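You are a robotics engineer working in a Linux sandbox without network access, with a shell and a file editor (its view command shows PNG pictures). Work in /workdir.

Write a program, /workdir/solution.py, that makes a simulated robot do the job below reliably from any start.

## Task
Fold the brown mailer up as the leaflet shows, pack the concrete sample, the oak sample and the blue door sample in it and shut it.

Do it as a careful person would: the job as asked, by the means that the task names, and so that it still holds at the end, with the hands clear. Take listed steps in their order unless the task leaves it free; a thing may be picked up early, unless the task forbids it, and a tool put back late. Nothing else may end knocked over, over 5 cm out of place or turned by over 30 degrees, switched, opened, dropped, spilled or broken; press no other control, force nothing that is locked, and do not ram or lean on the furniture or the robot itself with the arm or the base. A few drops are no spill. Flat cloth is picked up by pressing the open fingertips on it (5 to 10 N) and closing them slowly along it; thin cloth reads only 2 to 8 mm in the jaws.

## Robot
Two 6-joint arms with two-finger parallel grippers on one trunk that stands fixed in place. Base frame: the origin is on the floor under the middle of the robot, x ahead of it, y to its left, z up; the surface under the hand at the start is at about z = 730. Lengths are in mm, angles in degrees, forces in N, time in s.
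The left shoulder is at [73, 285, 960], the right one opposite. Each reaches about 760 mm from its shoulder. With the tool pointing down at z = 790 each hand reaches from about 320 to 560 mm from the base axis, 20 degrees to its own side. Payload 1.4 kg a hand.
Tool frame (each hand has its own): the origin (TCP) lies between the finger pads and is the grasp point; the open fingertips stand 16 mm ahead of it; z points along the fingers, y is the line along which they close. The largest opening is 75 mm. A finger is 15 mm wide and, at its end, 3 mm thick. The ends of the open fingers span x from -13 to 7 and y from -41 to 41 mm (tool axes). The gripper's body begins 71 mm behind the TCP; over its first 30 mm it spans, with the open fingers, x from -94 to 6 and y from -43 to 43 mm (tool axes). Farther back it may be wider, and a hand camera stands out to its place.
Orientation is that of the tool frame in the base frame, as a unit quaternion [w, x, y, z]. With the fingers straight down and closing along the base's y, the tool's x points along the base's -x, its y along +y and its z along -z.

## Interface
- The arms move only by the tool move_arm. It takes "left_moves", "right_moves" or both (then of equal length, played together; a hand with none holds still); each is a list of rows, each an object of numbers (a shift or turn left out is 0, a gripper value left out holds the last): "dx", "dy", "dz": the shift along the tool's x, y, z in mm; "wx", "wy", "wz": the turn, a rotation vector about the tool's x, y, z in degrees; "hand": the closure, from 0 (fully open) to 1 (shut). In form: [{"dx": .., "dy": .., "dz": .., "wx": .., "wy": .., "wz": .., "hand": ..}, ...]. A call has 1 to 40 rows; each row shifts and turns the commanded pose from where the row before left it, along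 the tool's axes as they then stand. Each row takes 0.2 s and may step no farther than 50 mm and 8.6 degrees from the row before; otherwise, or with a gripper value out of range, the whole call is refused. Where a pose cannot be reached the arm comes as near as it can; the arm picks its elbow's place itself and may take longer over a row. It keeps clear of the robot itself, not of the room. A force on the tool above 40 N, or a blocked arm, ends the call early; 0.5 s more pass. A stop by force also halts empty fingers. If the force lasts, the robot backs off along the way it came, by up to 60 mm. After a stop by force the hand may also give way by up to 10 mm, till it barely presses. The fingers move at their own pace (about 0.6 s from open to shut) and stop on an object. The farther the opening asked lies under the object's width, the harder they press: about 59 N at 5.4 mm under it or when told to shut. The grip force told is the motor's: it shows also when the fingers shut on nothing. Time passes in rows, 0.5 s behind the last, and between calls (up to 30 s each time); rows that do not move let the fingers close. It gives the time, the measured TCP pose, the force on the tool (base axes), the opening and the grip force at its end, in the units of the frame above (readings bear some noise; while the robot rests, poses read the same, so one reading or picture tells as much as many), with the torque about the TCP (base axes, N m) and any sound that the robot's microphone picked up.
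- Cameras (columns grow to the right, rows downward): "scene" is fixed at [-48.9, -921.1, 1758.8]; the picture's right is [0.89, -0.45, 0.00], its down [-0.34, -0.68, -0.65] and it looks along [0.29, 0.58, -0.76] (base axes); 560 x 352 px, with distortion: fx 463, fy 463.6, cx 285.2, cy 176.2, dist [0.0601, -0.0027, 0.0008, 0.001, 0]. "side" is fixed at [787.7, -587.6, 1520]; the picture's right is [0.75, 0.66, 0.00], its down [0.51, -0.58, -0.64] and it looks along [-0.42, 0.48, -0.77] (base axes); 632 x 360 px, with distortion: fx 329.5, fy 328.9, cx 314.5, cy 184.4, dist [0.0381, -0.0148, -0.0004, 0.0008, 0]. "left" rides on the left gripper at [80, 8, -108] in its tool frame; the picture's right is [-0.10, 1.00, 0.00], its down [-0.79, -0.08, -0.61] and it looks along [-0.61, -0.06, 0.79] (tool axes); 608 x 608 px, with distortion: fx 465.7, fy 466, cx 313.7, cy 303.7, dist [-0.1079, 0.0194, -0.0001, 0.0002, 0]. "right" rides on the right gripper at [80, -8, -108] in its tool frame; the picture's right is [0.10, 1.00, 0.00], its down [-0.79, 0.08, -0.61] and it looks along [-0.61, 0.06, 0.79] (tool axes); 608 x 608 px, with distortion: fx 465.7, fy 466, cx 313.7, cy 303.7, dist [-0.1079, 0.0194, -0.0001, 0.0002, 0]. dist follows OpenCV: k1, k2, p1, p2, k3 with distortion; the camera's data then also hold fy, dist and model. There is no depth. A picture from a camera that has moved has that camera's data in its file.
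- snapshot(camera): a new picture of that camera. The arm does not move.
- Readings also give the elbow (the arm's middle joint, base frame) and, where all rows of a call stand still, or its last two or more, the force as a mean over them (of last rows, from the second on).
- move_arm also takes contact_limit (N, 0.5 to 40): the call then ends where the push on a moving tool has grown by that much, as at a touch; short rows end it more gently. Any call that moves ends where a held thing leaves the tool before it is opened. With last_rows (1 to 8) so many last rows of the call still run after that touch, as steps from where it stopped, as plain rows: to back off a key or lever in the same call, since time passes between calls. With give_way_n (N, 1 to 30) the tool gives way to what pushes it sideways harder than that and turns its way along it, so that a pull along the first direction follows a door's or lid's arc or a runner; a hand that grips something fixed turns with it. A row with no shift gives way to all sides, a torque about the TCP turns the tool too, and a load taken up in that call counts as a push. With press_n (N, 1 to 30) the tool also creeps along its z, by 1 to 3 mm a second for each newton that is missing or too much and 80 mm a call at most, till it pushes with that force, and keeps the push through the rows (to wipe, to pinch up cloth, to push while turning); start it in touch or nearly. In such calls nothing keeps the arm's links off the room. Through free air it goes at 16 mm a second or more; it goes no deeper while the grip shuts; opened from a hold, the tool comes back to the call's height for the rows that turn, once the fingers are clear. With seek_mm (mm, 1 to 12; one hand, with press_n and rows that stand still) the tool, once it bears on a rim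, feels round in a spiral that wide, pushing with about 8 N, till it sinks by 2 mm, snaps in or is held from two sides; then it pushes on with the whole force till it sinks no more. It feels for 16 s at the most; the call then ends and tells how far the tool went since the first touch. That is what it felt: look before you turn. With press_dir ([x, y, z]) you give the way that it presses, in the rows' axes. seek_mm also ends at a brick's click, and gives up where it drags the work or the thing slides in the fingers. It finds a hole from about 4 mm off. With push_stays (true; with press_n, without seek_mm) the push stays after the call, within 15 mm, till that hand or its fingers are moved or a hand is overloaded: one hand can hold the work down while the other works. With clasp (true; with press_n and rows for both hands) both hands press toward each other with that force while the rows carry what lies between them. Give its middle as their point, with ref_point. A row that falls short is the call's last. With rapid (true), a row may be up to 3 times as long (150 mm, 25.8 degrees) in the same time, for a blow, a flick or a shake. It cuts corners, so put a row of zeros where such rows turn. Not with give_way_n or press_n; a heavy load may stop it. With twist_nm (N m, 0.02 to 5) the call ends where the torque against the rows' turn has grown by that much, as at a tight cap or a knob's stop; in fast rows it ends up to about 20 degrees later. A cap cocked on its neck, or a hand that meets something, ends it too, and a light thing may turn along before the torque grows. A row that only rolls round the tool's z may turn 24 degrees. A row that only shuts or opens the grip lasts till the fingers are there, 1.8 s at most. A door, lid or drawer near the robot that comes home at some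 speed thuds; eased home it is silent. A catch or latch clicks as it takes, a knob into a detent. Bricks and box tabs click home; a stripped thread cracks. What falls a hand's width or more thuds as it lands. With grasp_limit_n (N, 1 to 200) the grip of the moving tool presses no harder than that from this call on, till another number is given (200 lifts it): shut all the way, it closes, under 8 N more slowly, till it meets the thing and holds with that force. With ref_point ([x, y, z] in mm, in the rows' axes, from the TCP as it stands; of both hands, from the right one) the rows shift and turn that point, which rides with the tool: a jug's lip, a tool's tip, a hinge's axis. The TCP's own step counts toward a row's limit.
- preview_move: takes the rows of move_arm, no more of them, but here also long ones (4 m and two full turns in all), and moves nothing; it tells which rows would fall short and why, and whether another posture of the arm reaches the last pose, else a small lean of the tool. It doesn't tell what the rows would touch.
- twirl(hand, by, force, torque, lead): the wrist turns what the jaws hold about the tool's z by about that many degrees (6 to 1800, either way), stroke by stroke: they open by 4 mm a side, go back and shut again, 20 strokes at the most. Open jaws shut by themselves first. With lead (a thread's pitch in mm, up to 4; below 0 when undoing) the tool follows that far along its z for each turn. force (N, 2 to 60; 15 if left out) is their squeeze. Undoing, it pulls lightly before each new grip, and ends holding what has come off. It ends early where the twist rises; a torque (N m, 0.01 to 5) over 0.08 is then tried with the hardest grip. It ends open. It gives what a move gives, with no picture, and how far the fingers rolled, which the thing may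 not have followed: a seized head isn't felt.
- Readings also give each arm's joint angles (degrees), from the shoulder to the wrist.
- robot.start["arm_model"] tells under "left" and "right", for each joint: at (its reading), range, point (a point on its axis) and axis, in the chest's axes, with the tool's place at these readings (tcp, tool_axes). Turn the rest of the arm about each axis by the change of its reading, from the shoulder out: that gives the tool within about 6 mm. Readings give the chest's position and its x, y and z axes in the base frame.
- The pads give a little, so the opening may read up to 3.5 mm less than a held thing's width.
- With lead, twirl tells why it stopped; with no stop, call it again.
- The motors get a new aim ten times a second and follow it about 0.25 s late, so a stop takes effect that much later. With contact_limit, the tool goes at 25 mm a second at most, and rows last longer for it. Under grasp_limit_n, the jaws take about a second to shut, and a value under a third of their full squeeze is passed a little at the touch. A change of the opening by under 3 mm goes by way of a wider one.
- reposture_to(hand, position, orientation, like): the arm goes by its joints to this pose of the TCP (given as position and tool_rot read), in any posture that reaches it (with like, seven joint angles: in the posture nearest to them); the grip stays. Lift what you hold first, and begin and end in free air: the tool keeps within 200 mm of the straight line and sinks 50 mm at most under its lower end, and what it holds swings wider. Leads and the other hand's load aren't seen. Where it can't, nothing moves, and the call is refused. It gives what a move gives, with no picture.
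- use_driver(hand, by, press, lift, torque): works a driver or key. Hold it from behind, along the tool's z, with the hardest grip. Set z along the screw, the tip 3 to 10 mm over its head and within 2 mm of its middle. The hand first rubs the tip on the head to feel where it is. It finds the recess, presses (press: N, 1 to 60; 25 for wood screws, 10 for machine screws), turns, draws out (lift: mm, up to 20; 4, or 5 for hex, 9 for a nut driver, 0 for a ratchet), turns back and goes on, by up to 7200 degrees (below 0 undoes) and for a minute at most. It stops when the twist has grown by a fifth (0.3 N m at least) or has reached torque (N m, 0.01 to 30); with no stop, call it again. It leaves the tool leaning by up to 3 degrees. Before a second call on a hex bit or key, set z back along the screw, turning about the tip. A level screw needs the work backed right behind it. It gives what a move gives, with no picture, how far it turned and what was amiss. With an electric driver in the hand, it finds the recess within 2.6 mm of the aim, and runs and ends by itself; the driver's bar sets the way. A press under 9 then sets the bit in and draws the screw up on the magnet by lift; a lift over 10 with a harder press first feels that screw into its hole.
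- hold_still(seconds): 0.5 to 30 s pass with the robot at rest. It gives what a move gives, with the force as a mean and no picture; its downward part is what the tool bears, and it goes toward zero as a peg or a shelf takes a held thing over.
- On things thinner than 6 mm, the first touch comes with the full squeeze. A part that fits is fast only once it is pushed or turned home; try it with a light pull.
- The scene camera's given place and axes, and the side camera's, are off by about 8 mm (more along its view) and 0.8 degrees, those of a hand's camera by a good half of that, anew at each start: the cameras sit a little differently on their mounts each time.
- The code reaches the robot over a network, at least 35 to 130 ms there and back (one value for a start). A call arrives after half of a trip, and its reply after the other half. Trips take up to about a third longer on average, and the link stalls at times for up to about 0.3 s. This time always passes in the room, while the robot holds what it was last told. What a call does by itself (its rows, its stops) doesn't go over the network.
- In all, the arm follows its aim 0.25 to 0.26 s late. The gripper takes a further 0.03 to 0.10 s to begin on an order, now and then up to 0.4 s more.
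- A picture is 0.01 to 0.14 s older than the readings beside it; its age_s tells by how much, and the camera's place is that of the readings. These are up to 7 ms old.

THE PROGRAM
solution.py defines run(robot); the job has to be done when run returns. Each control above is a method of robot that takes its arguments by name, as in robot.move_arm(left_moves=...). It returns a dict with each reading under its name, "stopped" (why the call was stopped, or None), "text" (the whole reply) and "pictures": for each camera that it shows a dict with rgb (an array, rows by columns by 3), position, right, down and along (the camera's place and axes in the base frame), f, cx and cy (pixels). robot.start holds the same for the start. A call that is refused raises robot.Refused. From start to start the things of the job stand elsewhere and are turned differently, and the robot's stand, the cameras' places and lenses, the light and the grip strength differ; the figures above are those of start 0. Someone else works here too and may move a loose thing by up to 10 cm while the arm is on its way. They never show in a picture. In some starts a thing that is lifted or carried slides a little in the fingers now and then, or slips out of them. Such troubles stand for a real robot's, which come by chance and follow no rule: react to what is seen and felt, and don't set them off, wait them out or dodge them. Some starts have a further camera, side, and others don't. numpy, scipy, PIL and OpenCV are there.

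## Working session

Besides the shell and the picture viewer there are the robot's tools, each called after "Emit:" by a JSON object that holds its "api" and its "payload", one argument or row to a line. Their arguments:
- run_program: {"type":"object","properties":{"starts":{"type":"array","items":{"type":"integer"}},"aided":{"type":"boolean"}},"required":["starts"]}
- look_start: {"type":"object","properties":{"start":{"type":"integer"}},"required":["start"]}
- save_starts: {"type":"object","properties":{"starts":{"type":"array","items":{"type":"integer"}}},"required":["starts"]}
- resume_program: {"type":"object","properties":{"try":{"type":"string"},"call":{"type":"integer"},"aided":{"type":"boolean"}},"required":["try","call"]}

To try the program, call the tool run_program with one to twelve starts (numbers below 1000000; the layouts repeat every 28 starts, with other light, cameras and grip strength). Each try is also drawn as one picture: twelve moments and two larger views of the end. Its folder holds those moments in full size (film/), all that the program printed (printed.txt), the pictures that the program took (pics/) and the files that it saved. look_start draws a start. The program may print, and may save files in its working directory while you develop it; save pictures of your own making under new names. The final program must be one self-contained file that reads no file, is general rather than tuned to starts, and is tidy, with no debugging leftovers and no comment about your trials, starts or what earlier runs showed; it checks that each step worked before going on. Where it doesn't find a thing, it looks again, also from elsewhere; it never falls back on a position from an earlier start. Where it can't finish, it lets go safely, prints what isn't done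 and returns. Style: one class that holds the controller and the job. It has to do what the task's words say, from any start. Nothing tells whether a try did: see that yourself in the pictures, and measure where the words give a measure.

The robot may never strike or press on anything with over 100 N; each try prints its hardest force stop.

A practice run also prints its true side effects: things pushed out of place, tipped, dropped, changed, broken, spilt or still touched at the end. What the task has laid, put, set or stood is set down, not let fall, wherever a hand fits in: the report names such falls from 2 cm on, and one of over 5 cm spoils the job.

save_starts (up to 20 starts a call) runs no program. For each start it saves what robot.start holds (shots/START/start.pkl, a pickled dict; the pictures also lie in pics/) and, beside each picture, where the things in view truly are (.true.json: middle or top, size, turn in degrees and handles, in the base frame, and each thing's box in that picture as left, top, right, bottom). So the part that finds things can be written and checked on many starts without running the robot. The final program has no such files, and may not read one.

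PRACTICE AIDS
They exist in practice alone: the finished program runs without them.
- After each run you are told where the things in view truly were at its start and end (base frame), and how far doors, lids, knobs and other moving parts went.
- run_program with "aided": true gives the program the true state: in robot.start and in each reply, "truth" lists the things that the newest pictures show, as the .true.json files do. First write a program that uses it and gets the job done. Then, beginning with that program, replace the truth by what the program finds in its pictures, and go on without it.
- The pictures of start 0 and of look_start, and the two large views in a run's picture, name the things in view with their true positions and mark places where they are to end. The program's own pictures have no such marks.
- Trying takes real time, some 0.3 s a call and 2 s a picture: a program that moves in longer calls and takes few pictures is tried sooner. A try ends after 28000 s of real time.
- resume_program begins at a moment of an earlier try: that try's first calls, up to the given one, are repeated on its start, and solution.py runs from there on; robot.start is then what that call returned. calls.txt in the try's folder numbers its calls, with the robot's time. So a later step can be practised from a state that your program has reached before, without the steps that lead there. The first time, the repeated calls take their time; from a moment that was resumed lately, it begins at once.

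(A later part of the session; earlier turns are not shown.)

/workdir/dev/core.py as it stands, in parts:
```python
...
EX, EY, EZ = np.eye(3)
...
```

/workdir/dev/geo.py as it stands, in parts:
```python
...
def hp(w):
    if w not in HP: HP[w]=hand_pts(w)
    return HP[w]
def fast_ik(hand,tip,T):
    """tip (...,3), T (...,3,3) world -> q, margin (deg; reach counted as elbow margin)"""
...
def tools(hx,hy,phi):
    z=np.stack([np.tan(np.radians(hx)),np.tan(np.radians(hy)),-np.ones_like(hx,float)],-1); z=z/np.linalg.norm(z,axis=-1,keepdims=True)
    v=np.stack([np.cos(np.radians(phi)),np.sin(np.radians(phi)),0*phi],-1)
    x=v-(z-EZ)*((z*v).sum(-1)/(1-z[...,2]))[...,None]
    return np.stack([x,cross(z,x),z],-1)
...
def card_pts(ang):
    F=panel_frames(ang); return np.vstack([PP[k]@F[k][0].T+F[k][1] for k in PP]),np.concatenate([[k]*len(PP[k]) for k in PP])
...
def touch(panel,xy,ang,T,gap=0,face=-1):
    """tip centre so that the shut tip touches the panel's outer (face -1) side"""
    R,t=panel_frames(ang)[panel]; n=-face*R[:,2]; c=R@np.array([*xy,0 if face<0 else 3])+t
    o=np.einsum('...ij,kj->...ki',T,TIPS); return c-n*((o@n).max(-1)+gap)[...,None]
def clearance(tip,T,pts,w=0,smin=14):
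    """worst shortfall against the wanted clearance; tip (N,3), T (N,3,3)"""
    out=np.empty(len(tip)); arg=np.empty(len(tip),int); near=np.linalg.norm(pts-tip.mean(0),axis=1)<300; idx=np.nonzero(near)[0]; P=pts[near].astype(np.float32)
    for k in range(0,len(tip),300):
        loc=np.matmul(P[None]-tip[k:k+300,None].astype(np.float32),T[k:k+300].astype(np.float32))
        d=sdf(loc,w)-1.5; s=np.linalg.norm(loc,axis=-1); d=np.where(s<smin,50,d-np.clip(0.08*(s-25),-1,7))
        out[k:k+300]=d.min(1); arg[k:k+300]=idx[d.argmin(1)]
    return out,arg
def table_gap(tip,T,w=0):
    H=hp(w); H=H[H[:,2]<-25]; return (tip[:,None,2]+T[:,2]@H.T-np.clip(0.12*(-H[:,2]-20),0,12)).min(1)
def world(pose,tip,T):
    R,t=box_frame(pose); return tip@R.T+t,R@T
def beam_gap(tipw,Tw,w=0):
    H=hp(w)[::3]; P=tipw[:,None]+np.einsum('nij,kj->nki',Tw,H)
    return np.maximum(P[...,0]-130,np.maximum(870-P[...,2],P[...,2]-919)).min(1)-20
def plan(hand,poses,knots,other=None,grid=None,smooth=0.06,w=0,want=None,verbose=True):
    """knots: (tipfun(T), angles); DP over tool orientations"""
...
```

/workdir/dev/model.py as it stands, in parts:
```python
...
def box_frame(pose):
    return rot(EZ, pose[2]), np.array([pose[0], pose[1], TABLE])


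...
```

View /workdir/start0/pics/000_scene.png

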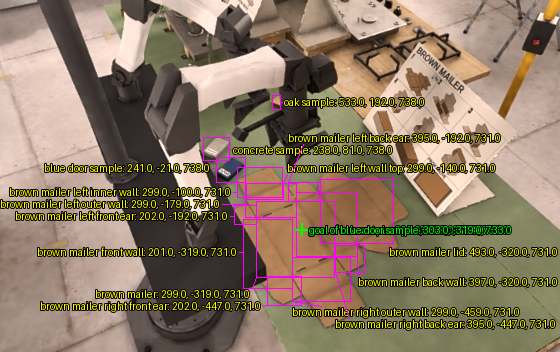

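```bash
cd /workdir; cat dev/e9.py dev/e8.py dev/e7.py dev/e6.py; cat dev/lay.py dev/mont.py dev/vis.py; ls runs runs/011_start1 shots/17 shots/17/pics; cat shots/17/pics/*scene.true.json | head -c 5000
```

```text
def run(robot):
    d = resume(robot); d.picture('scene'); d.box = d.tbox()[0]
    a = np.radians(5); Z = [0.1, np.sin(a), -np.cos(a)]; X = [-1, 0, 0]
    d.go('right', [([92, -120, 80], Z, X), ([92, -85, 80], Z, X), ([92, -85, 42], Z, X)])
    P = _arc([92, -100, 0], [0, -1, 0], 42, Z, X, -4)
    for low in (60, 30, 3):
        d.go('right', [P(x) for x in np.linspace(100, low, 6)], step=10, tag='to %d' % low)
        d.go('right', [P(x) for x in np.linspace(low, 110, 6)], step=10, tag='  back')
    d.go('right', ([92, -85, 90], Z, X))
    _lift(d, 'right', [0, -179.8, 0], [0, -1, 0], 73.1, (8, 16, 26, 36, 48), side=-1, out=12)
    d.picture('scene'); d.dump('s')


def run(robot):
    d = resume(robot); d.picture('scene'); d.box = d.tbox()[0] + [0.7, 0, 0]
    a = np.radians(28); Z = [0, np.sin(a), -np.cos(a)]; X = [-1, 0, 0]
    d.go('right', ([92, -175, 50], Z, X), grip=1); d.go('right', [([92, -170, 10], Z, X), ([92, -140, 8], Z, X)], step=10, tag='under')
    def P(ang, r=42, off=4):
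        t = np.radians(ang); return ([92, -100 - r * np.cos(t) - off * np.sin(t), 1.5 + r * np.sin(t) - off * np.cos(t)], Z, X)
    last = 10
    for top, hold, back in ((90, 0, 40), (90, 15, 40), (115, 0, 50), (135, 0, 60), (155, 0, 70), (175, 0, 75)):
        d.go('right', [P(x) for x in np.linspace(last, top, 6)], step=10, tag='to %d' % top)
        if hold: d.wait(hold); d.rep('held', 'right')
        d.go('right', [P(x) for x in np.linspace(top, back, 6)], step=10, tag='  back'); last = back
    d.wait(20); d.rep('wait', 'right')
    d.picture('right'); d.dump('s')


def run(robot):
    d = resume(robot); d.sights.pop(7); d.calibrate(); d.calibrate()
    Z = [0.2, -0.5, -0.85]; X = [-0.3, 1, 0]; N0 = (0, 0, 0)
    d.fly('left', ([10, 50, 80], Z, X)); d.go('left', [([10, 50, 10], Z, X), ([10, 50, 3], Z, X), ([10, 50, 3], Z, X, N0, (0, 0, -15))], step=10, tag='hold')
    for k, (tilt, N) in enumerate(((2, 12), (15, 14), (-6, 12), (30, 14))):
        a = np.radians(tilt); Z = [0, np.sin(a), -np.cos(a)]; X = [-1, 0, 0]; O = (2, -37.5, 0) if tilt > 5 else (2, -1.5, 0)
        if tilt <= 5: O = (6.5, 0, 0); X = [0, 1, 0]
        print('--', tilt, N)
        if tilt <= 5 and k == 0: pass
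        d.fly('right', ([92, -165, 70], Z, X, O), grip=0 if tilt > 5 else 1)
        d.go('right', ([92, -159, 6], Z, X, O))
        if k == 0: d.picture('scene')
        d.go('right', ([92, -158, 2], Z, X, O, (0, 0, -1)), tag='down')
        z0 = d.tipb('right')[2]
        d.go('right', ([92, -156, z0], Z, X, O, (0, N / 2, -1)), step=3)
        d.go('right', ([92, -156, z0], Z, X, O, (0, N, -4)), step=3, tag='in')
        for ang in (8, 16, 26, 40):
            r = 56.4; t = np.radians(ang)
            d.go('right', ([92, -100 - r * np.cos(t), z0 + r * np.sin(t)], Z, X, O, (0, N * np.cos(t), -N * np.sin(t))), step=6, tag='arc %d' % ang)
            if d.tangles().get('right back ear', 0) < ang * 0.2 and ang > 10: break
        d.go('right', ([92, -175, 50], Z, X, O), step=10, tag='off')
    d.dump('s')


def run(robot):
    d = resume(robot); d.sights.pop(7); d.calibrate(); d.calibrate()
    Z = [0.2, -0.5, -0.85]; X = [-0.3, 1, 0]; N = (0, 0, 0)
    d.fly('left', ([10, 50, 80], Z, X)); d.go('left', [([10, 50, 10], Z, X), ([10, 50, 3], Z, X), ([10, 50, 3], Z, X, N, (0, 0, -15))], step=10, tag='hold')
    a = np.radians(15); Z = [0, np.sin(a), -np.cos(a)]; X = [-1, 0, 0]; O = (2, -15, 0)
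    d.fly('right', ([92, -175, 60], Z, X, O), grip=0.6)
    d.go('right', ([92, -164, 6], Z, X, O), tag='above'); d.picture('right'); d.picture('scene')
    d.go('right', ([92, -164, 1], Z, X, O, (0, 0, -3)), tag='down')
    z0 = d.tipb('right')[2]
    d.go('right', ([92, -164, z0], Z, X, O, (0, 0, -0.5)), tag='light')
    d.go('right', ([92, -156, z0], Z, X, O, (0, 0, -0.5)), step=3, tag='in')
    d.go('right', ([92, -156, z0], Z, X, O, (0, 4, -0.5)), step=3, tag='in')
    d.go('right', ([92, -156, z0], Z, X, O, (0, 8, -0.5)), step=3, tag='in')
    d.picture('right')
    for ang in (2, 4, 7, 10, 15, 20, 30, 45):
        r = 56.4; t = np.radians(ang)
        d.go('right', ([92, -100 - r * np.cos(t), z0 + r * np.sin(t)], Z, X, O, (0, 8 * np.cos(t), -8 * np.sin(t))), step=3, tag='arc %d' % ang)
    d.picture('right'); d.picture('scene')
    d.go('right', ([92, -175, 40], Z, X, O), step=10, tag='off'); d.wait(5); d.rep('wait', 'right')
    d.picture('right'); d.dump('s')
exec(open('core.py').read()); exec(open('model.py').read())
import pickle,json,sys
from PIL import Image,ImageDraw
def top(cam,x0,x1,y0,y1,res):
    xs=np.arange(x1,x0,-res); ys=np.arange(y1,y0,-res)
    P=np.stack([*np.meshgrid(xs,ys,indexing='ij'),np.full((len(xs),len(ys)),730.)],-1)
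    px=project(cam,P).astype(np.float32)
    return cv2.remap(cam['rgb'],px[...,0],px[...,1],cv2.INTER_LINEAR)
ims=[]
x0,x1,y0,y1,res=50,950,-750,550,3.4
for s in map(int,sys.argv[1:]):
    st=pickle.load(open(f'../shots/{s}/start.pkl','rb'))
    im=Image.fromarray(top(make_camera(st['pictures']['scene']),x0,x1,y0,y1,res)); d=ImageDraw.Draw(im)
    f=lambda x,y:((y1-y)/res,(x1-x)/res)
    for x in range(200,901,200): d.line([f(x,y0),f(x,y1)],fill=(255,255,255) if x==400 else (120,120,120))
    for y in range(-600,501,300): d.line([f(x0,y),f(x1,y)],fill=(255,255,255) if y==0 else (120,120,120))
    d.text((3,3),str(s),fill=(255,255,0)); ims.append(im)
w,h=ims[0].size; W=Image.new('RGB',(w*4,h*((len(ims)+3)//4)))
for i,m in enumerate(ims): W.paste(m,(i%4*w,i//4*h))
W.save('/tmp/m.png')
import sys
from PIL import Image, ImageDraw
def mont(files,out,cols=3,scale=1.0):
    ims=[Image.open(f).convert('RGB') for f in files]
    ims=[i.resize((int(i.width*scale),int(i.height*scale)),Image.LANCZOS) for i in ims]
    w=max(i.width for i in ims); rows=[ims[k:k+cols] for k in range(0,len(ims),cols)]
    H=sum(max(i.height for i in r) for r in rows)
    W=Image.new('RGB',(w*min(cols,len(ims)),H)); y=0;k=0
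    for r in rows:
        for j,i in enumerate(r):
            W.paste(i,(j*w,y)); ImageDraw.Draw(W).text((j*w+3,y+2),files[k].split('/')[-1],fill=(255,255,0)); k+=1
        y+=max(i.height for i in r)
    W.save(out)
if __name__=='__main__':
    mont(sys.argv[4:],sys.argv[1],int(sys.argv[2]),float(sys.argv[3]))
import json,pickle,glob,numpy as np,cv2
from PIL import Image
from kin import *
class Cam:
    def __init__(s,p):
        s.rgb=p.get('rgb'); s.t=np.array(p['position'],float)
        u,_,v=np.linalg.svd(np.column_stack([p['right'],p['down'],p['along']])); s.R=u@v
        s.f=np.array([p['f'],p.get('fy',p['f'])]); s.c=np.array([p['cx'],p['cy']]); s.d=np.array(p.get('dist',[0]*5),float)
    def proj(s,P,R=None,t=None):
        R=s.R if R is None else R; t=s.t if t is None else t
        X=(np.asarray(P,float)-t)@R; z=np.maximum(X[...,2],1e-3); x=X[...,0]/z; y=X[...,1]/z
        r2=np.minimum(x*x+y*y,2.0); k1,k2,p1,p2,k3=s.d; g=1+r2*(k1+r2*(k2+r2*k3))
        return np.stack([x*g+2*p1*x*y+p2*(r2+2*x*x),y*g+p1*(r2+2*y*y)+2*p2*x*y],-1)*s.f+s.c
    def ray(s,uv):
        K=np.array([[s.f[0],0,s.c[0]],[0,s.f[1],s.c[1]],[0,0,1]])
        x=cv2.undistortPoints(np.asarray(uv,float).reshape(-1,1,2),K,s.d).reshape(-1,2)
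        return np.c_[x,np.ones(len(x))]@s.R.T
    def onz(s,uv,z):
        r=s.ray(uv); return s.t+r*((z-s.t[2])/r[:,2])[:,None]
def load(f):
    p=json.load(open(f[:-4]+'.json')); p['rgb']=np.array(Image.open(f).convert('RGB')); return Cam(p)
def truth(s):
    T={}
    for f in glob.glob(f'/workdir/shots/{s}/pics/*.true.json'):
        for t in json.load(open(f))['things']: T[t['name']]=t
    return T
NOM={'':(0,0),' back wall':(98,0),' front wall':(-98,0),' left back ear':(96.5,127.7),' right back ear':(96.5,-127.7),' left front ear':(-96.6,127.7),' right front ear':(-96.6,-127.7),' left inner wall':(0,219.2),' right inner wall':(0,-219.2),' left outer wall':(0,140),' right outer wall':(0,-140),' lid':(194.3,0),' left wall top':(0,179.9),' right wall top':(0,-179.9)}
def truepose(T):
    A=np.array([v for k,v in NOM.items() if 'brown mailer'+k in T]);B=np.array([T['brown mailer'+k]['centre'][:2] for k in NOM if 'brown mailer'+k in T])
    a=A-A.mean(0);b=B-B.mean(0); th=np.arctan2((a[:,0]*b[:,1]-a[:,1]*b[:,0]).sum(),(a*b).sum())
    R=rv([0,0,np.degrees(th)]); return R,np.r_[B.mean(0)-R[:2,:2]@A.mean(0),730.]
def rect(c,R,t,z=3,sc=2,x0=-160,x1=340,y0=-280,y1=280):
    X,Y=np.meshgrid(np.arange(x0,x1,1/sc),np.arange(y1,y0,-1/sc))
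    uv=c.proj(np.stack([X,Y,0*X+z],-1)@R.T+t).astype(np.float32)
    return cv2.remap(c.rgb,uv[...,0],uv[...,1],cv2.INTER_CUBIC)
runs:
003_start0
004_start3
004_start4
005_start1
006_start1
007_start1
008_start1
009_start1
010_start1
011_start1

runs/011_start1:
calls.txt
film
film.png
log.pkl
pics
printed.txt
s.pkl
solution.py

shots/17:
pics
start.pkl

shots/17/pics:
000_left.json
000_left.png
000_left.true.json
000_right.json
000_right.png
000_right.true.json
000_scene.json
000_scene.png
000_scene.true.json
000_side.json
000_side.png
000_side.true.json
{"time_s": 0.0, "things": [{"name": "brown mailer", "centre": [497.0, -192.0, 731.0], "size": [206.0, 123.0, 3.0], "yaw": 170.0, "tilt": 0, "foot_top_z": [730.0, 733.0], "box": [251, 124, 313, 159]}, {"name": "concrete sample", "centre": [383.0, 34.0, 738.0], "size": [48.0, 75.0, 16.0], "yaw": -111.0, "tilt": 0, "foot_top_z": [730.0, 746.0], "box": [286, 180, 312, 200]}, {"name": "brown mailer inside", "top": [496.0, -196.0, 733.0], "size": [162.0, 96.0], "yaw": 170.0}, {"name": "oak sample", "centre": [540.0, 173.0, 738.0], "size": [48.0, 75.0, 16.0], "yaw": -31.0, "tilt": 0, "foot_top_z": [730.0, 746.0], "box": [227, 204, 255, 225]}, {"name": "blue door sample", "centre": [514.0, 70.0, 738.0], "size": [48.0, 75.0, 16.0], "yaw": 167.0, "tilt": 0, "foot_top_z": [730.0, 746.0], "box": [247, 181, 270, 204]}, {"name": "soap pump", "centre": [390.0, 425.0, 778.0], "size": [25.0, 25.0, 79.0], "yaw": -90.0, "tilt": 0, "foot_top_z": [738.0, 817.0]}, {"name": "swivel spout", "centre": [509.0, 387.0, 842.0], "size": [25.0, 134.0, 216.0], "yaw": 50.0, "tilt": 2, "foot_top_z": [731.0, 952.0]}, {"name": "soap pump flange", "centre": [320.0, 425.0, 760.0], "size": [40.0, 40.0, 44.0], "yaw": -90.0, "tilt": 0, "foot_top_z": [738.0, 782.0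], "box": [284, 308, 300, 322]}, {"name": "spout bush", "centre": [300.0, 325.0, 747.0], "size": [34.0, 34.0, 35.0], "yaw": -90.0, "tilt": 0, "foot_top_z": [730.0, 765.0], "box": [301, 270, 313, 285]}, {"name": "spout trim ring", "centre": [370.0, 325.0, 736.0], "size": [42.0, 42.0, 13.0], "yaw": -90.0, "tilt": 0, "foot_top_z": [730.0, 743.0], "box": [274, 266, 289, 283]}, {"name": "soap nozzle", "centre": [461.0, 311.0, 742.0], "size": [25.0, 68.0, 24.0], "yaw": 80.0, "tilt": 0, "foot_top_z": [730.0, 754.0]}, {"name": "brown mailer right inner wall", "centre": [281.0, -154.0, 731.0], "handles": [[253.0, -150.0, 731.0]], "moves": "turns", "axis": [0.17, 0.99, 0.0], "pivot": [316.0, -161.0, 731.0], "now": 0.0, "shut_open": [90.0, 0.0], "box": [322, 143, 350, 170]}, {"name": "brown mailer right wall top", "centre": [320.0, -161.0, 731.0], "moves": "turns", "axis": [0.17, 0.99, 0.0], "pivot": [323.0, -162.0, 731.0], "now": 0.0, "shut_open": [90.0, 0.0], "box": [321, 142, 332, 164]}, {"name": "brown mailer right outer wall", "centre": [359.0, -168.0, 731.0], "moves": "turns", "axis": [0.17, 0.99, 0.0], "pivot": [395.0, -174.0, 731.0], "now": 0.0, "shut_open": [90.0, 0.0], "box": [302, 137, 331, 165]}, {"name": "brown mailer right front ear", "centre": [388.0, -75.0, 731.0], "handles": [[366.0, -75.0, 731.0]], "moves": "turns", "axis": [0.17, 0.99, 0.0], "pivot": [415.0, -77.0, 731.0], "now": -0.0, "shut_open": [90.0, 0.0], "box": [293, 160, 314, 175]}, {"name": "brown mailer right back ear", "centre": [355.0, -265.0, 731.0], "handles": [[334.0, -258.0, 731.0]], "moves": "turns", "axis": [0.17, 0.99, 0.0], "pivot": [382.0, -272.0, 731.0], "now": 0.0, "shut_open": [90.0, 0.0], "box": [313, 126, 331, 140]}]}
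```

```bash
cd /workdir/dev; cat >> geo.py <<'EOF'
def K(panel,xy,skip=None,face=-1,**a):
    a={k.replace('_',' ').replace('L','left').replace('R','right'):v for k,v in a.items()}
    return (lambda T:touch(panel,xy,a,T,face=face),a,skip)
def A(**a): return {k.replace('_',' ').replace('L','left').replace('R','right'):v for k,v in a.items()}
def arm_pts(hand,pose,tip,T):
    """forearm surface points in the box frame"""
    tw,Tw=world(pose,tip,T); q=np.radians(fast_ik(hand,tw,Tw)[0]); base=np.array([60,300 if hand=='left' else -300,960.]); r=np.array([np.cos(q[0]),np.sin(q[0]),0])
    el=base+20*r+264*(np.sin(q[1])*r+np.cos(q[1])*EZ); W=tw-182.3*Tw[:,2]-44*Tw[:,0]; psi=q[3]+q[1]+q[2]-np.pi/2
    w4=W-74*(np.cos(psi)*r-np.sin(psi)*EZ); R,t=box_frame(pose)
    C=np.vstack([el+(w4-el)*np.linspace(0,1,10)[:,None],w4+(W-w4)*np.linspace(0,1,4)[:,None]]); return (C-t)@R
def chk(hand,poses,tip,o,ang,w=0,other=None,skip=None,tag=''):
    T=tools(*map(np.array,map(float,o))); tip=np.array(tip(T) if callable(tip) else tip,float)
    ik=[fast_ik(hand,*world(p,tip,T)) for p in poses]; pts,names=card_pts(ang)
    if skip: keep=~np.isin(names,skip); pts,names=pts[keep],names[keep]
    cl,arg=clearance(tip[None],T[None],pts,w); oc=99 if other is None else clearance(tip[None],T[None],other,w)[0][0]
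    ac=min(np.linalg.norm(arm_pts(hand,p,tip,T)[:,None]-pts,axis=2).min()-42 for p in poses)
    print(tag,hand[0],tip,o,'m',np.round([m for q,m in ik]),'cl%.0f %s tg%.0f oc%.0f arm%.0f beam%.0f'%(cl[0],names[arg[0]],table_gap(tip[None],T[None],w)[0],oc,ac,beam_gap(*world(poses[0],tip[None],T[None]),w)[0]),np.round(ik[0][0]))
    return hp(w)@T.T+tip
def static(hand,poses,tip,states,other=None,w=0,n=6,skip=('floor',),grid=None,extra=None):
    hx,hy,ph=[a.ravel().astype(float) for a in np.meshgrid(*(grid or (np.arange(-50,51,10),np.arange(-50,51,10),np.arange(0,360,15))),indexing='ij')]
    T=tools(hx,hy,ph); tp=(tip(T) if callable(tip) else np.array(tip,float))+np.zeros((len(T),3)); m=np.min([fast_ik(hand,*world(p,tp,T))[1] for p in poses],0); tg=table_gap(tp,T,w)
    i=np.nonzero((m>3)&(tg>-3))[0]
    if not len(i): print('none',m.max()); return
    pts=np.vstack([p[~np.isin(nm,skip)] for p,nm in map(card_pts,states)]); pts=np.unique(np.round(pts/3),axis=0)*3
    cl=clearance(tp[i],T[i],pts,w)[0]; oc=np.full(len(i),99.) if other is None else clearance(tp[i],T[i],other,w)[0]
    cost=np.maximum(8-cl,0)**2*.3+np.maximum(-cl,0)*4+np.maximum(30-oc,0)**2*.1+np.maximum(16-m[i],0)**2*.1+np.maximum(2-tg[i],0)**2+0.001*(hx[i]**2+hy[i]**2)
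    for k in np.argsort(cost)[:n]: j=i[k]; print('  ',tp[j],(int(hx[j]),int(hy[j]),int(ph[j])),'m%.0f cl%.0f tg%.0f oc%.0f c%.1f'%(m[j],cl[k],tg[j],oc[k],cost[k]))
EOF
python - <<'EOF'
import re
s=open('/workdir/dev/geo.py').read()
a=s.index("if __name__=='__main__':"); b=s.index("def K(")
open('/workdir/dev/geo.py','w').write(s[:a]+s[b:])
EOF
cat > p2.py <<'EOF'
from geo import *
P=[(400,-170,-90),(440,-170,-90),(370,-170,-90)]
st=[A(back=89,front=f) for f in (0,45,90,120,150,175)]
for xy in ((35,-70),(35,-85),(30,-50)):
    print(xy); static('right',P,(*xy,3),st)
def lifttip(p,u):
    return lambda T:np.array(p,float)-2*T[...,0]-37.5*np.sign(T[...,1]@np.array(u,float))[...,None]*T[...,1]
for hy in (0,10,15,20):
  for Y in (-40,-70):
    chk('left',P,lifttip((-136,Y,2),(-1,0,0)),(10,hy,270),A(back=89),75,skip=['front'])
EOF
python p2.py
```

```text
(35, -70)
   [ 35. -70.   3.] (20, 10, 270) m48 cl-7 tg25 oc99 c100.8
   [ 35. -70.   3.] (10, 0, 285) m51 cl-9 tg29 oc99 c124.8
   [ 35. -70.   3.] (-50, 10, 270) m38 cl-9 tg10 oc99 c126.6
   [ 35. -70.   3.] (20, 0, 270) m45 cl-10 tg26 oc99 c130.3
   [ 35. -70.   3.] (-50, 20, 255) m32 cl-10 tg6 oc99 c133.5
   [ 35. -70.   3.] (20, 20, 270) m38 cl-10 tg23 oc99 c134.8
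(35, -85)
   [ 35. -85.   3.] (20, 10, 270) m45 cl-7 tg25 oc99 c102.5
   [ 35. -85.   3.] (10, 0, 285) m49 cl-9 tg29 oc99 c124.5
   [ 35. -85.   3.] (-50, 10, 270) m36 cl-9 tg10 oc99 c125.9
   [ 35. -85.   3.] (20, 0, 270) m47 cl-10 tg26 oc99 c130.3
   [ 35. -85.   3.] (-50, 0, 270) m39 cl-10 tg8 oc99 c133.2
   [ 35. -85.   3.] (-50, 20, 255) m29 cl-10 tg6 oc99 c133.5
(30, -50)
   [ 30. -50.   3.] (20, 10, 270) m53 cl-5 tg25 oc99 c72.2
   [ 30. -50.   3.] (20, 0, 270) m42 cl-7 tg26 oc99 c91.1
   [ 30. -50.   3.] (10, 20, 285) m37 cl-8 tg25 oc99 c107.6
   [ 30. -50.   3.] (10, 10, 285) m48 cl-8 tg27 oc99 c114.4
   [ 30. -50.   3.] (20, 20, 270) m43 cl-9 tg23 oc99 c128.3
   [ 30. -50.   3.] (10, 0, 270) m48 cl-10 tg29 oc99 c130.0
 l [-99.1 -38.    8.5] (10, 0, 270) m [43. 24. 48.] cl10 floor tg27 oc99 arm154 beam116 [-44.  59.  69.  45.  83. -45.]
 l [-99.1 -68.    8.5] (10, 0, 270) m [48. 41. 53.] cl10 floor tg27 oc99 arm153 beam86 [-47.  54.  79.  40.  83. -47.]
 l [-99.1 -38.6   8.8] (10, 10, 270) m [56. 50. 60.] cl9 floor tg27 oc99 arm154 beam92 [-47.  52.  83.  32.  91. -47.]
 l [-99.1 -68.6   8.8] (10, 10, 270) m [60. 55. 63.] cl9 floor tg27 oc99 arm154 beam62 [-50.  48.  90.  28.  91. -50.]
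 l [-99.1 -38.9   8.8] (10, 15, 270) m [62. 58. 65.] cl8 floor tg26 oc99 arm154 beam82 [-49.  49.  88.  26.  95. -48.]
 l [-99.1 -68.9   8.8] (10, 15, 270) m [65. 61. 64.] cl8 floor tg26 oc99 arm152 beam52 [-52.  45.  95.  23.  96. -51.]
 l [-99.1 -39.2   8.8] (10, 20, 270) m [68. 64. 66.] cl8 floor tg25 oc99 arm153 beam72 [-50.  47.  93.  20.  99. -49.]
 l [-99.1 -69.2   8.8] (10, 20, 270) m [66. 67. 63.] cl7 floor tg25 oc99 arm149 beam42 [-54.  43.  99.  17. 100. -52.]
```

```bash
cd /workdir/dev; cat > p2.py <<'EOF'
from geo import *
P=[(400,-170,-90),(450,-170,-90),(370,-170,-90)]
st=[A(back=b,front=f) for f in (0,45,90,110) for b in (89,96)]
for xy in ((15,-60),(25,-75)):
    print(xy); static('right',P,(*xy,3),st,n=3)
H=chk('right',P,(20,-70,3),(30,25,270),A(back=92,front=110),skip=['floor'])
def lifttip(p,u):
    return lambda T:np.array(p,float)-2*T[...,0]-37.5*np.sign(T[...,1]@np.array(u,float))[...,None]*T[...,1]
for Y in (-30,-45):
  for ph in (270,90):
    chk('left',P,lifttip((-136,Y,2),(-1,0,0)),(10,0,ph),A(back=89),75,H,skip=['front'])
    chk('left',P,lifttip((-120,Y,45),(-1,0,0)),(10,0,ph),A(back=89,front=36),75,H,skip=['front'])
ks=[(lambda T:np.array([-133,30,3.5]),A(back=89,front=12),['front'])]+[K('front',(-120,30),back=89,front=f) for f in (30,60,90,110)]
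plan('left',P,ks,other=H,smooth=0.2)
plan('left',P,ks+[K('front',(-120,30),back=89,front=f) for f in (130,150,175)],smooth=0.2)
EOF
python p2.py
```

```text
(15, -60)
   [ 15. -60.   3.] (10, 0, 270) m47 cl-8 tg29 oc99 c102.2
   [ 15. -60.   3.] (10, 20, 270) m36 cl-9 tg25 oc99 c117.1
   [ 15. -60.   3.] (10, 10, 270) m46 cl-9 tg27 oc99 c122.6
(25, -75)
   [ 25. -75.   3.] (10, 10, 285) m43 cl-10 tg27 oc99 c142.1
   [ 25. -75.   3.] (10, 0, 285) m49 cl-11 tg29 oc99 c151.8
   [ 25. -75.   3.] (10, 0, 270) m50 cl-12 tg29 oc99 c160.2
 r [ 20. -70.   3.] (30, 25, 270) m [51. 52. 46.] cl-20 front tg19 oc99 arm59 beam36 [ 39.  35. 124.  21.  53.  39.]
 l [-99.1 -28.    8.5] (10, 0, 270) m [41. 12. 47.] cl10 floor tg27 oc-15 arm154 beam126 [-44.  61.  66.  47.  83. -44.]
 l [-83.1 -28.   51.5] (10, 0, 270) m [29. -0. 38.] cl50 floor tg70 oc-18 arm138 beam126 [-45.  60.  57.  56.  83. -45.]
 l [-99.1 -32.    8.5] (10, 0, 90) m [ -9. -14.  -6.] cl10 floor tg27 oc-29 arm146 beam124 [-52.  48.  92.  33.  84. 127.]
 l [-83.1 -32.   51.5] (10, 0, 90) m [ -8. -13.  -5.] cl43 right front ear tg70 oc-38 arm138 beam124 [-53.  45.  85.  42.  84. 126.]
 l [-99.1 -43.    8.5] (10, 0, 270) m [44. 21. 49.] cl10 floor tg27 oc-16 arm153 beam111 [-45.  58.  71.  44.  83. -45.]
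 l [-83.1 -43.   51.5] (10, 0, 270) m [35.  9. 40.] cl44 right front ear tg70 oc-17 arm138 beam111 [-46.  57.  63.  53.  83. -47.]
 l [-99.1 -47.    8.5] (10, 0, 90) m [ -8. -13.  -4.] cl10 floor tg27 oc-42 arm145 beam109 [-54.  46.  95.  31.  84. 126.]
 l [-83.1 -47.   51.5] (10, 0, 90) m [ -7. -12.  -3.] cl31 right front ear tg70 oc-39 arm138 beam109 [-55.  43.  89.  40.  84. 125.]
0 [-133.    30.     3.5] (50, 0, 270) m43 cl40 left front ear tg8 oc66 [-25.  59.  90.   4.  46. -37.]
1 [-115.1   30.    25.7] (50, 0, 270) m44 cl-2 front tg31 oc49 [-27.  57.  88.   6.  47. -39.]
2 [-94.1  30.   50.2] (50, 0, 270) m41 cl1 front tg55 oc26 [-30.  55.  85.   9.  48. -42.]
3 [-64.6  30.   60. ] (50, 0, 270) m31 cl7 front tg65 oc12 [-33.  56.  80.  11.  50. -45.]
4 [-43.7  30.   57.3] (50, 0, 270) m24 cl8 front tg62 oc2 [-35.  59.  76.  11.  51. -47.]
cost 30.8
0 [-133.    30.     3.5] (50, 10, 270) m47 cl45 left front ear tg9 oc99 [-26.  55.  99.  -9.  51. -39.]
1 [-115.5   30.    25. ] (50, 10, 270) m48 cl-2 front tg31 oc99 [-28.  53.  97.  -6.  52. -41.]
2 [-94.1  30.   50.2] (50, 10, 270) m50 cl2 front tg56 oc99 [-31.  51.  95.  -3.  53. -44.]
3 [-65.2  30.   60. ] (40, 10, 270) m39 cl4 front tg76 oc99 [-36.  51.  83.  13.  64. -44.]
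4 [-44.6  30.   57.6] (40, 10, 270) m31 cl9 front tg73 oc99 [-38.  54.  78.  14.  65. -46.]
5 [-26.   30.   48.1] (40, 10, 270) m23 cl10 front tg64 oc99 [-40.  58.  74.  14.  66. -47.]
6 [-12.3  30.   33.2] (40, 10, 270) m17 cl10 front tg49 oc99 [-41.  61.  70.  14.  67. -48.]
7 [-3.6 30.  10.4] (40, 10, 270) m13 cl7 floor tg26 oc99 [-42.  66.  68.  12.  67. -49.]
cost 37.2
```

```bash
cd /workdir/runs; for r in 007 008 011; do echo == $r; cut -c1-190 ${r}_start1/printed.txt | grep -E "arc|in t|down|off|^--" | head -32; done; tail -22 008_start1/solution.py | cut -c1-200 | head -20
```

```text
== 007
down t65 r [  92.2 -166.8    2.7] e [ 0.2 -0.8  0.7] F [-1.2  0.1  2.1] w 29.9  [-0.  -2.1  0.1] 731.0 0 
down t66 r [  91.9 -167.1    2.5] e [-0.1 -1.1  2.5] F [-1.8  0.   2.9] w 29.9  [-0.  -2.1  0.1] 731.0 0 
down t66 r [  92.1 -167.1    2.4] e [ 0.1 -1.1  4.4] F [-0.9 -0.2  6.1] w 29.7  [-0.  -2.1  0.1] 731.0 0 
in t68 r [  92.1 -165.8    2. ] e [ 0.2 -7.8  3. ] F [ 2.2 -6.5  9.3] w 30.0  [-0.  -2.1  0.1] 731.0 0 
in t69 r [  92.  -165.4    2.2] e [  0.  -10.4   3.2] F [ 2.7 -6.7  9.9] w 30.0  [-0.  -2.1  0.1] 731.0 0 
in t70 r [  91.7 -164.9    2. ] e [ -0.2 -12.9   3. ] F [ 1.6 -7.6  9.7] w 30.1  [-0.  -2.1  0.1] 731.0 0 
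in t71 r [  91.7 -164.7    1.9] e [ -0.3 -15.7   2.9] F [ 2.  -8.9 11.8] w 30.1  [-0.  -2.1  0.1] 731.0 0 
arc 2 t72 r [  92.1 -160.5    2.5] e [  0.1 -10.5   0.7] F [-0.2 -3.3  5.6] w 30.0  [-0.  -2.1  0.1] 731.0 0 
arc 4 t72 r [  92.7 -156.3    3. ] e [ 0.7 -6.4 -0.5] F [ 2.  -3.8  0.8] w 30.0  [-0.  -2.1  0.1] 731.0 0 
arc 7 t73 r [  92.6 -156.3    3.3] e [ 0.6 -6.7 -2.8] F [ 1.9 -3.6 -0.5] w 30.1  [-0.  -2.1  0.1] 731.0 0 
arc 10 t74 r [  92.9 -156.6    5.3] e [ 0.9 -7.4 -3.4] F [-0.3 -3.2 -0.9] w 30.1 Rbackear=2 [-0.  -2.1  0.1] 731.0 0 
arc 15 t75 r [  91.3 -150.7   11.4] e [-0.7 -2.4 -1.5] F [ 2.  -0.7 -0.7] w 29.9 Rbackear=1 [-0.  -2.1  0.1] 731.0 0 
arc 20 t76 r [  90.9 -149.6   15.9] e [-1.1 -2.6 -1.2] F [ 3.6 -1.4 -1.6] w 29.9 Rbackear=1 [-0.  -2.1  0.1] 731.0 0 
arc 30 t77 r [  91.5 -145.3   23.3] e [-0.5 -2.  -1.7] F [ 0.5 -1.  -0.9] w 29.9 Rbackear=1 [-0.  -2.1  0.1] 731.0 0 
arc 45 t79 r [  91.6 -137.6   33.5] e [-0.4 -2.2 -1.8] F [ 1.3 -0.6 -1.8] w 29.9 Rbackear=1 [-0.  -2.1  0.1] 731.0 0 
off t81 r [  92.3 -173.3   41.2] e [0.3 1.7 1.2] F [-2.6  1.7  0.6] w 29.9 Rbackear=1 [-0.  -2.1  0.1] 731.0 0 
== 008
down t65 r [  92.1 -165.5    1.2] e [ 0.1 -1.5  0.2] F [-1.2  0.6  6.6] w 30.2  [-1.  -0.1  0.1] 731.0 0 
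in t67 r [  92.2 -163.3    2.1] e [ 0.2 -7.3  0.8] F [ 1.9 -4.8  4. ] w 30.3  [-1.  -0.1  0.1] 731.0 0 
in t68 r [  92.3 -154.4    2.3] e [0.3 1.6 1.1] F [ 1.9 -5.3  3.6] w 30.4  [-1.  -0.1  0.1] 731.0 0 
in t68 r [  92.1 -153.1    2.6] e [0.1 2.9 1.3] F [ 2.5 -8.   3.7] w 30.5  [-1.  -0.1  0.1] 731.0 0 
arc 2 t69 r [  92.3 -153.2    2.8] e [ 0.3  3.2 -0.4] F [ 1.8 -8.2  1.1] w 30.5  [-1.  -0.1  0.1] 731.0 0 
arc 4 t70 r [  92.2 -153.3    3.1] e [ 0.2  2.9 -2. ] F [ 1.9 -5.9 -0.4] w 30.5  [-1.  -0.1  0.1] 731.0 0 
arc 7 t71 r [  92.7 -153.     4.5] e [ 0.7  3.  -3.6] F [ 0.  -6.3 -0.6] w 30.5 Rbackear=2 [-1.  -0.1  0.1] 731.0 0 
arc 10 t72 r [  92.3 -152.8    7.8] e [ 0.3  2.7 -3.2] F [ 1.4 -5.2  0.2] w 30.5 Rbackear=5 [-1.  -0.1  0.1] 731.0 0 
arc 15 t73 r [  92.7 -152.8   11.8] e [ 0.7  1.6 -4. ] F [ 2.  -7.3 -1.8] w 30.5 Rbackear=9 [-1.  -0.1  0.1] 731.0 0 
arc 20 t74 r [  90.8 -140.2   19.1] e [-1.2 12.8 -1.5] F [ 1.2 -0.3 -0.3] w 30.0  [-1.  -0.1  0.1] 731.0 0 
arc 30 t75 r [  89.2 -129.6   27.1] e [-2.8 19.3 -2.4] F [ 0.2 -0.4 -1.1] w 30.0  [-1.  -0.1  0.1] 731.0 0 
arc 45 t77 r [  90.4 -125.5   38.2] e [-1.5 14.4 -3. ] F [ 0.6  0.2 -1.2] w 30.0  [-1.  -0.1  0.1] 731.0 0 
off t78 r [  93.  -175.2   40.9] e [ 1.  -0.2  0.9] F [-3.3  1.6  0.3] w 30.0  [-0.  -0.1  0.1] 731.0 0 
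== 011
down t203 r [  -1.5 -256.3    2.3] e [-1.5 -0.4  0.8] F [-0.6 -0.3  6.5] w 74.5 Rbackear=36 [ 0. -1.  0.] 731.0 0 
in t204 r [  -2.8 -246.6    1.2] e [-2.8  6.3 -1.1] F [ -0.9 -10.4   9. ] w 74.9 Rbackear=36 [ 0. -1.  0.] 731.0 0 
arc 8 t205 r [  -1.1 -247.6    7.1] e [-1.1  4.6 -5.4] F [ 0.8 -9.9 -0.9] w 74.9 Router=2 Rbackear=36 [ 0. -1.  0.] 731.0 0 
arc 16 t206 r [  -1.4 -246.8   16.7] e [-1.4  3.3 -5.8] F [ -1.6 -10.4   0. ] w 74.9 Rinner=6 Rtop=5 Rbackear=36 [ 0. -1.  0.] 731.0 0 
arc 26 t207 r [  -1.3 -243.8   28.1] e [-1.3  1.7 -6.2] F [  0.2 -10.5   1.2] w 74.9 Rinner=10 Rtop=10 Rbackear=36 [0. 0. 0.] 731.0 0 
arc 36 t208 r [  -1.5 -239.2   39. ] e [-1.5 -0.3 -6.2] F [ 1.4 -9.4  1.4] w 74.9 Rinner=15 Rtop=14 Rbackear=36 [0. 0. 0.] 731.0 0 
arc 48 t209 r [  -1.5 -232.3   49.9] e [-1.5 -3.6 -6.7] F [-0.3 -7.9  2.9] w 74.8 Rinner=26 Rtop=15 Rbackear=36 [0. 0. 0.] 731.0 0 
off t211 r [  -1.5 -239.2   64.7] e [-1.5 -2.5 -0.8] F [-0.2  0.9 -0.8] w 74.4 Rinner=7 Rtop=-1 Rbackear=36 [0. 0. 0.] 731.0 0 
def run(robot):
    d = resume(robot); d.sights.pop(7); d.calibrate(); d.calibrate()
    Z = [0.2, -0.5, -0.85]; X = [-0.3, 1, 0]; N = (0, 0, 0)
    d.fly('left', ([10, 50, 80], Z, X)); d.go('left', [([10, 50, 10], Z, X), ([10, 50, 3], Z, X), ([10, 50, 3], Z, X, N, (0, 0, -15))], step=10, tag='hold')
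    a = np.radians(15); Z = [0, np.sin(a), -np.cos(a)]; X = [-1, 0, 0]; O = (2, -15, 0)
    d.fly('right', ([92, -175, 60], Z, X, O), grip=0.6)
    d.go('right', ([92, -164, 6], Z, X, O), tag='above'); d.picture('right'); d.picture('scene')
    d.go('right', ([92, -164, 1], Z, X, O, (0, 0, -3)), tag='down')
    z0 = d.tipb('right')[2]
    d.go('right', ([92, -164, z0], Z, X, O, (0, 0, -0.5)), tag='light')
    d.go('right', ([92, -156, z0], Z, X, O, (0, 0, -0.5)), step=3, tag='in')
    d.go('right', ([92, -156, z0], Z, X, O, (0, 4, -0.5)), step=3, tag='in')
    d.go('right', ([92, -156, z0], Z, X, O, (0, 8, -0.5)), step=3, tag='in')
    d.picture('right')
    for ang in (2, 4, 7, 10, 15, 20, 30, 45):
        r = 56.4; t = np.radians(ang)
        d.go('right', ([92, -100 - r * np.cos(t), z0 + r * np.sin(t)], Z, X, O, (0, 8 * np.cos(t), -8 * np.sin(t))), step=3, tag='arc %d' % ang)
    d.picture('right'); d.picture('scene')
    d.go('right', ([92, -175, 40], Z, X, O), step=10, tag='off'); d.wait(5); d.rep('wait', 'right')
    d.picture('right'); d.dump('s')
```

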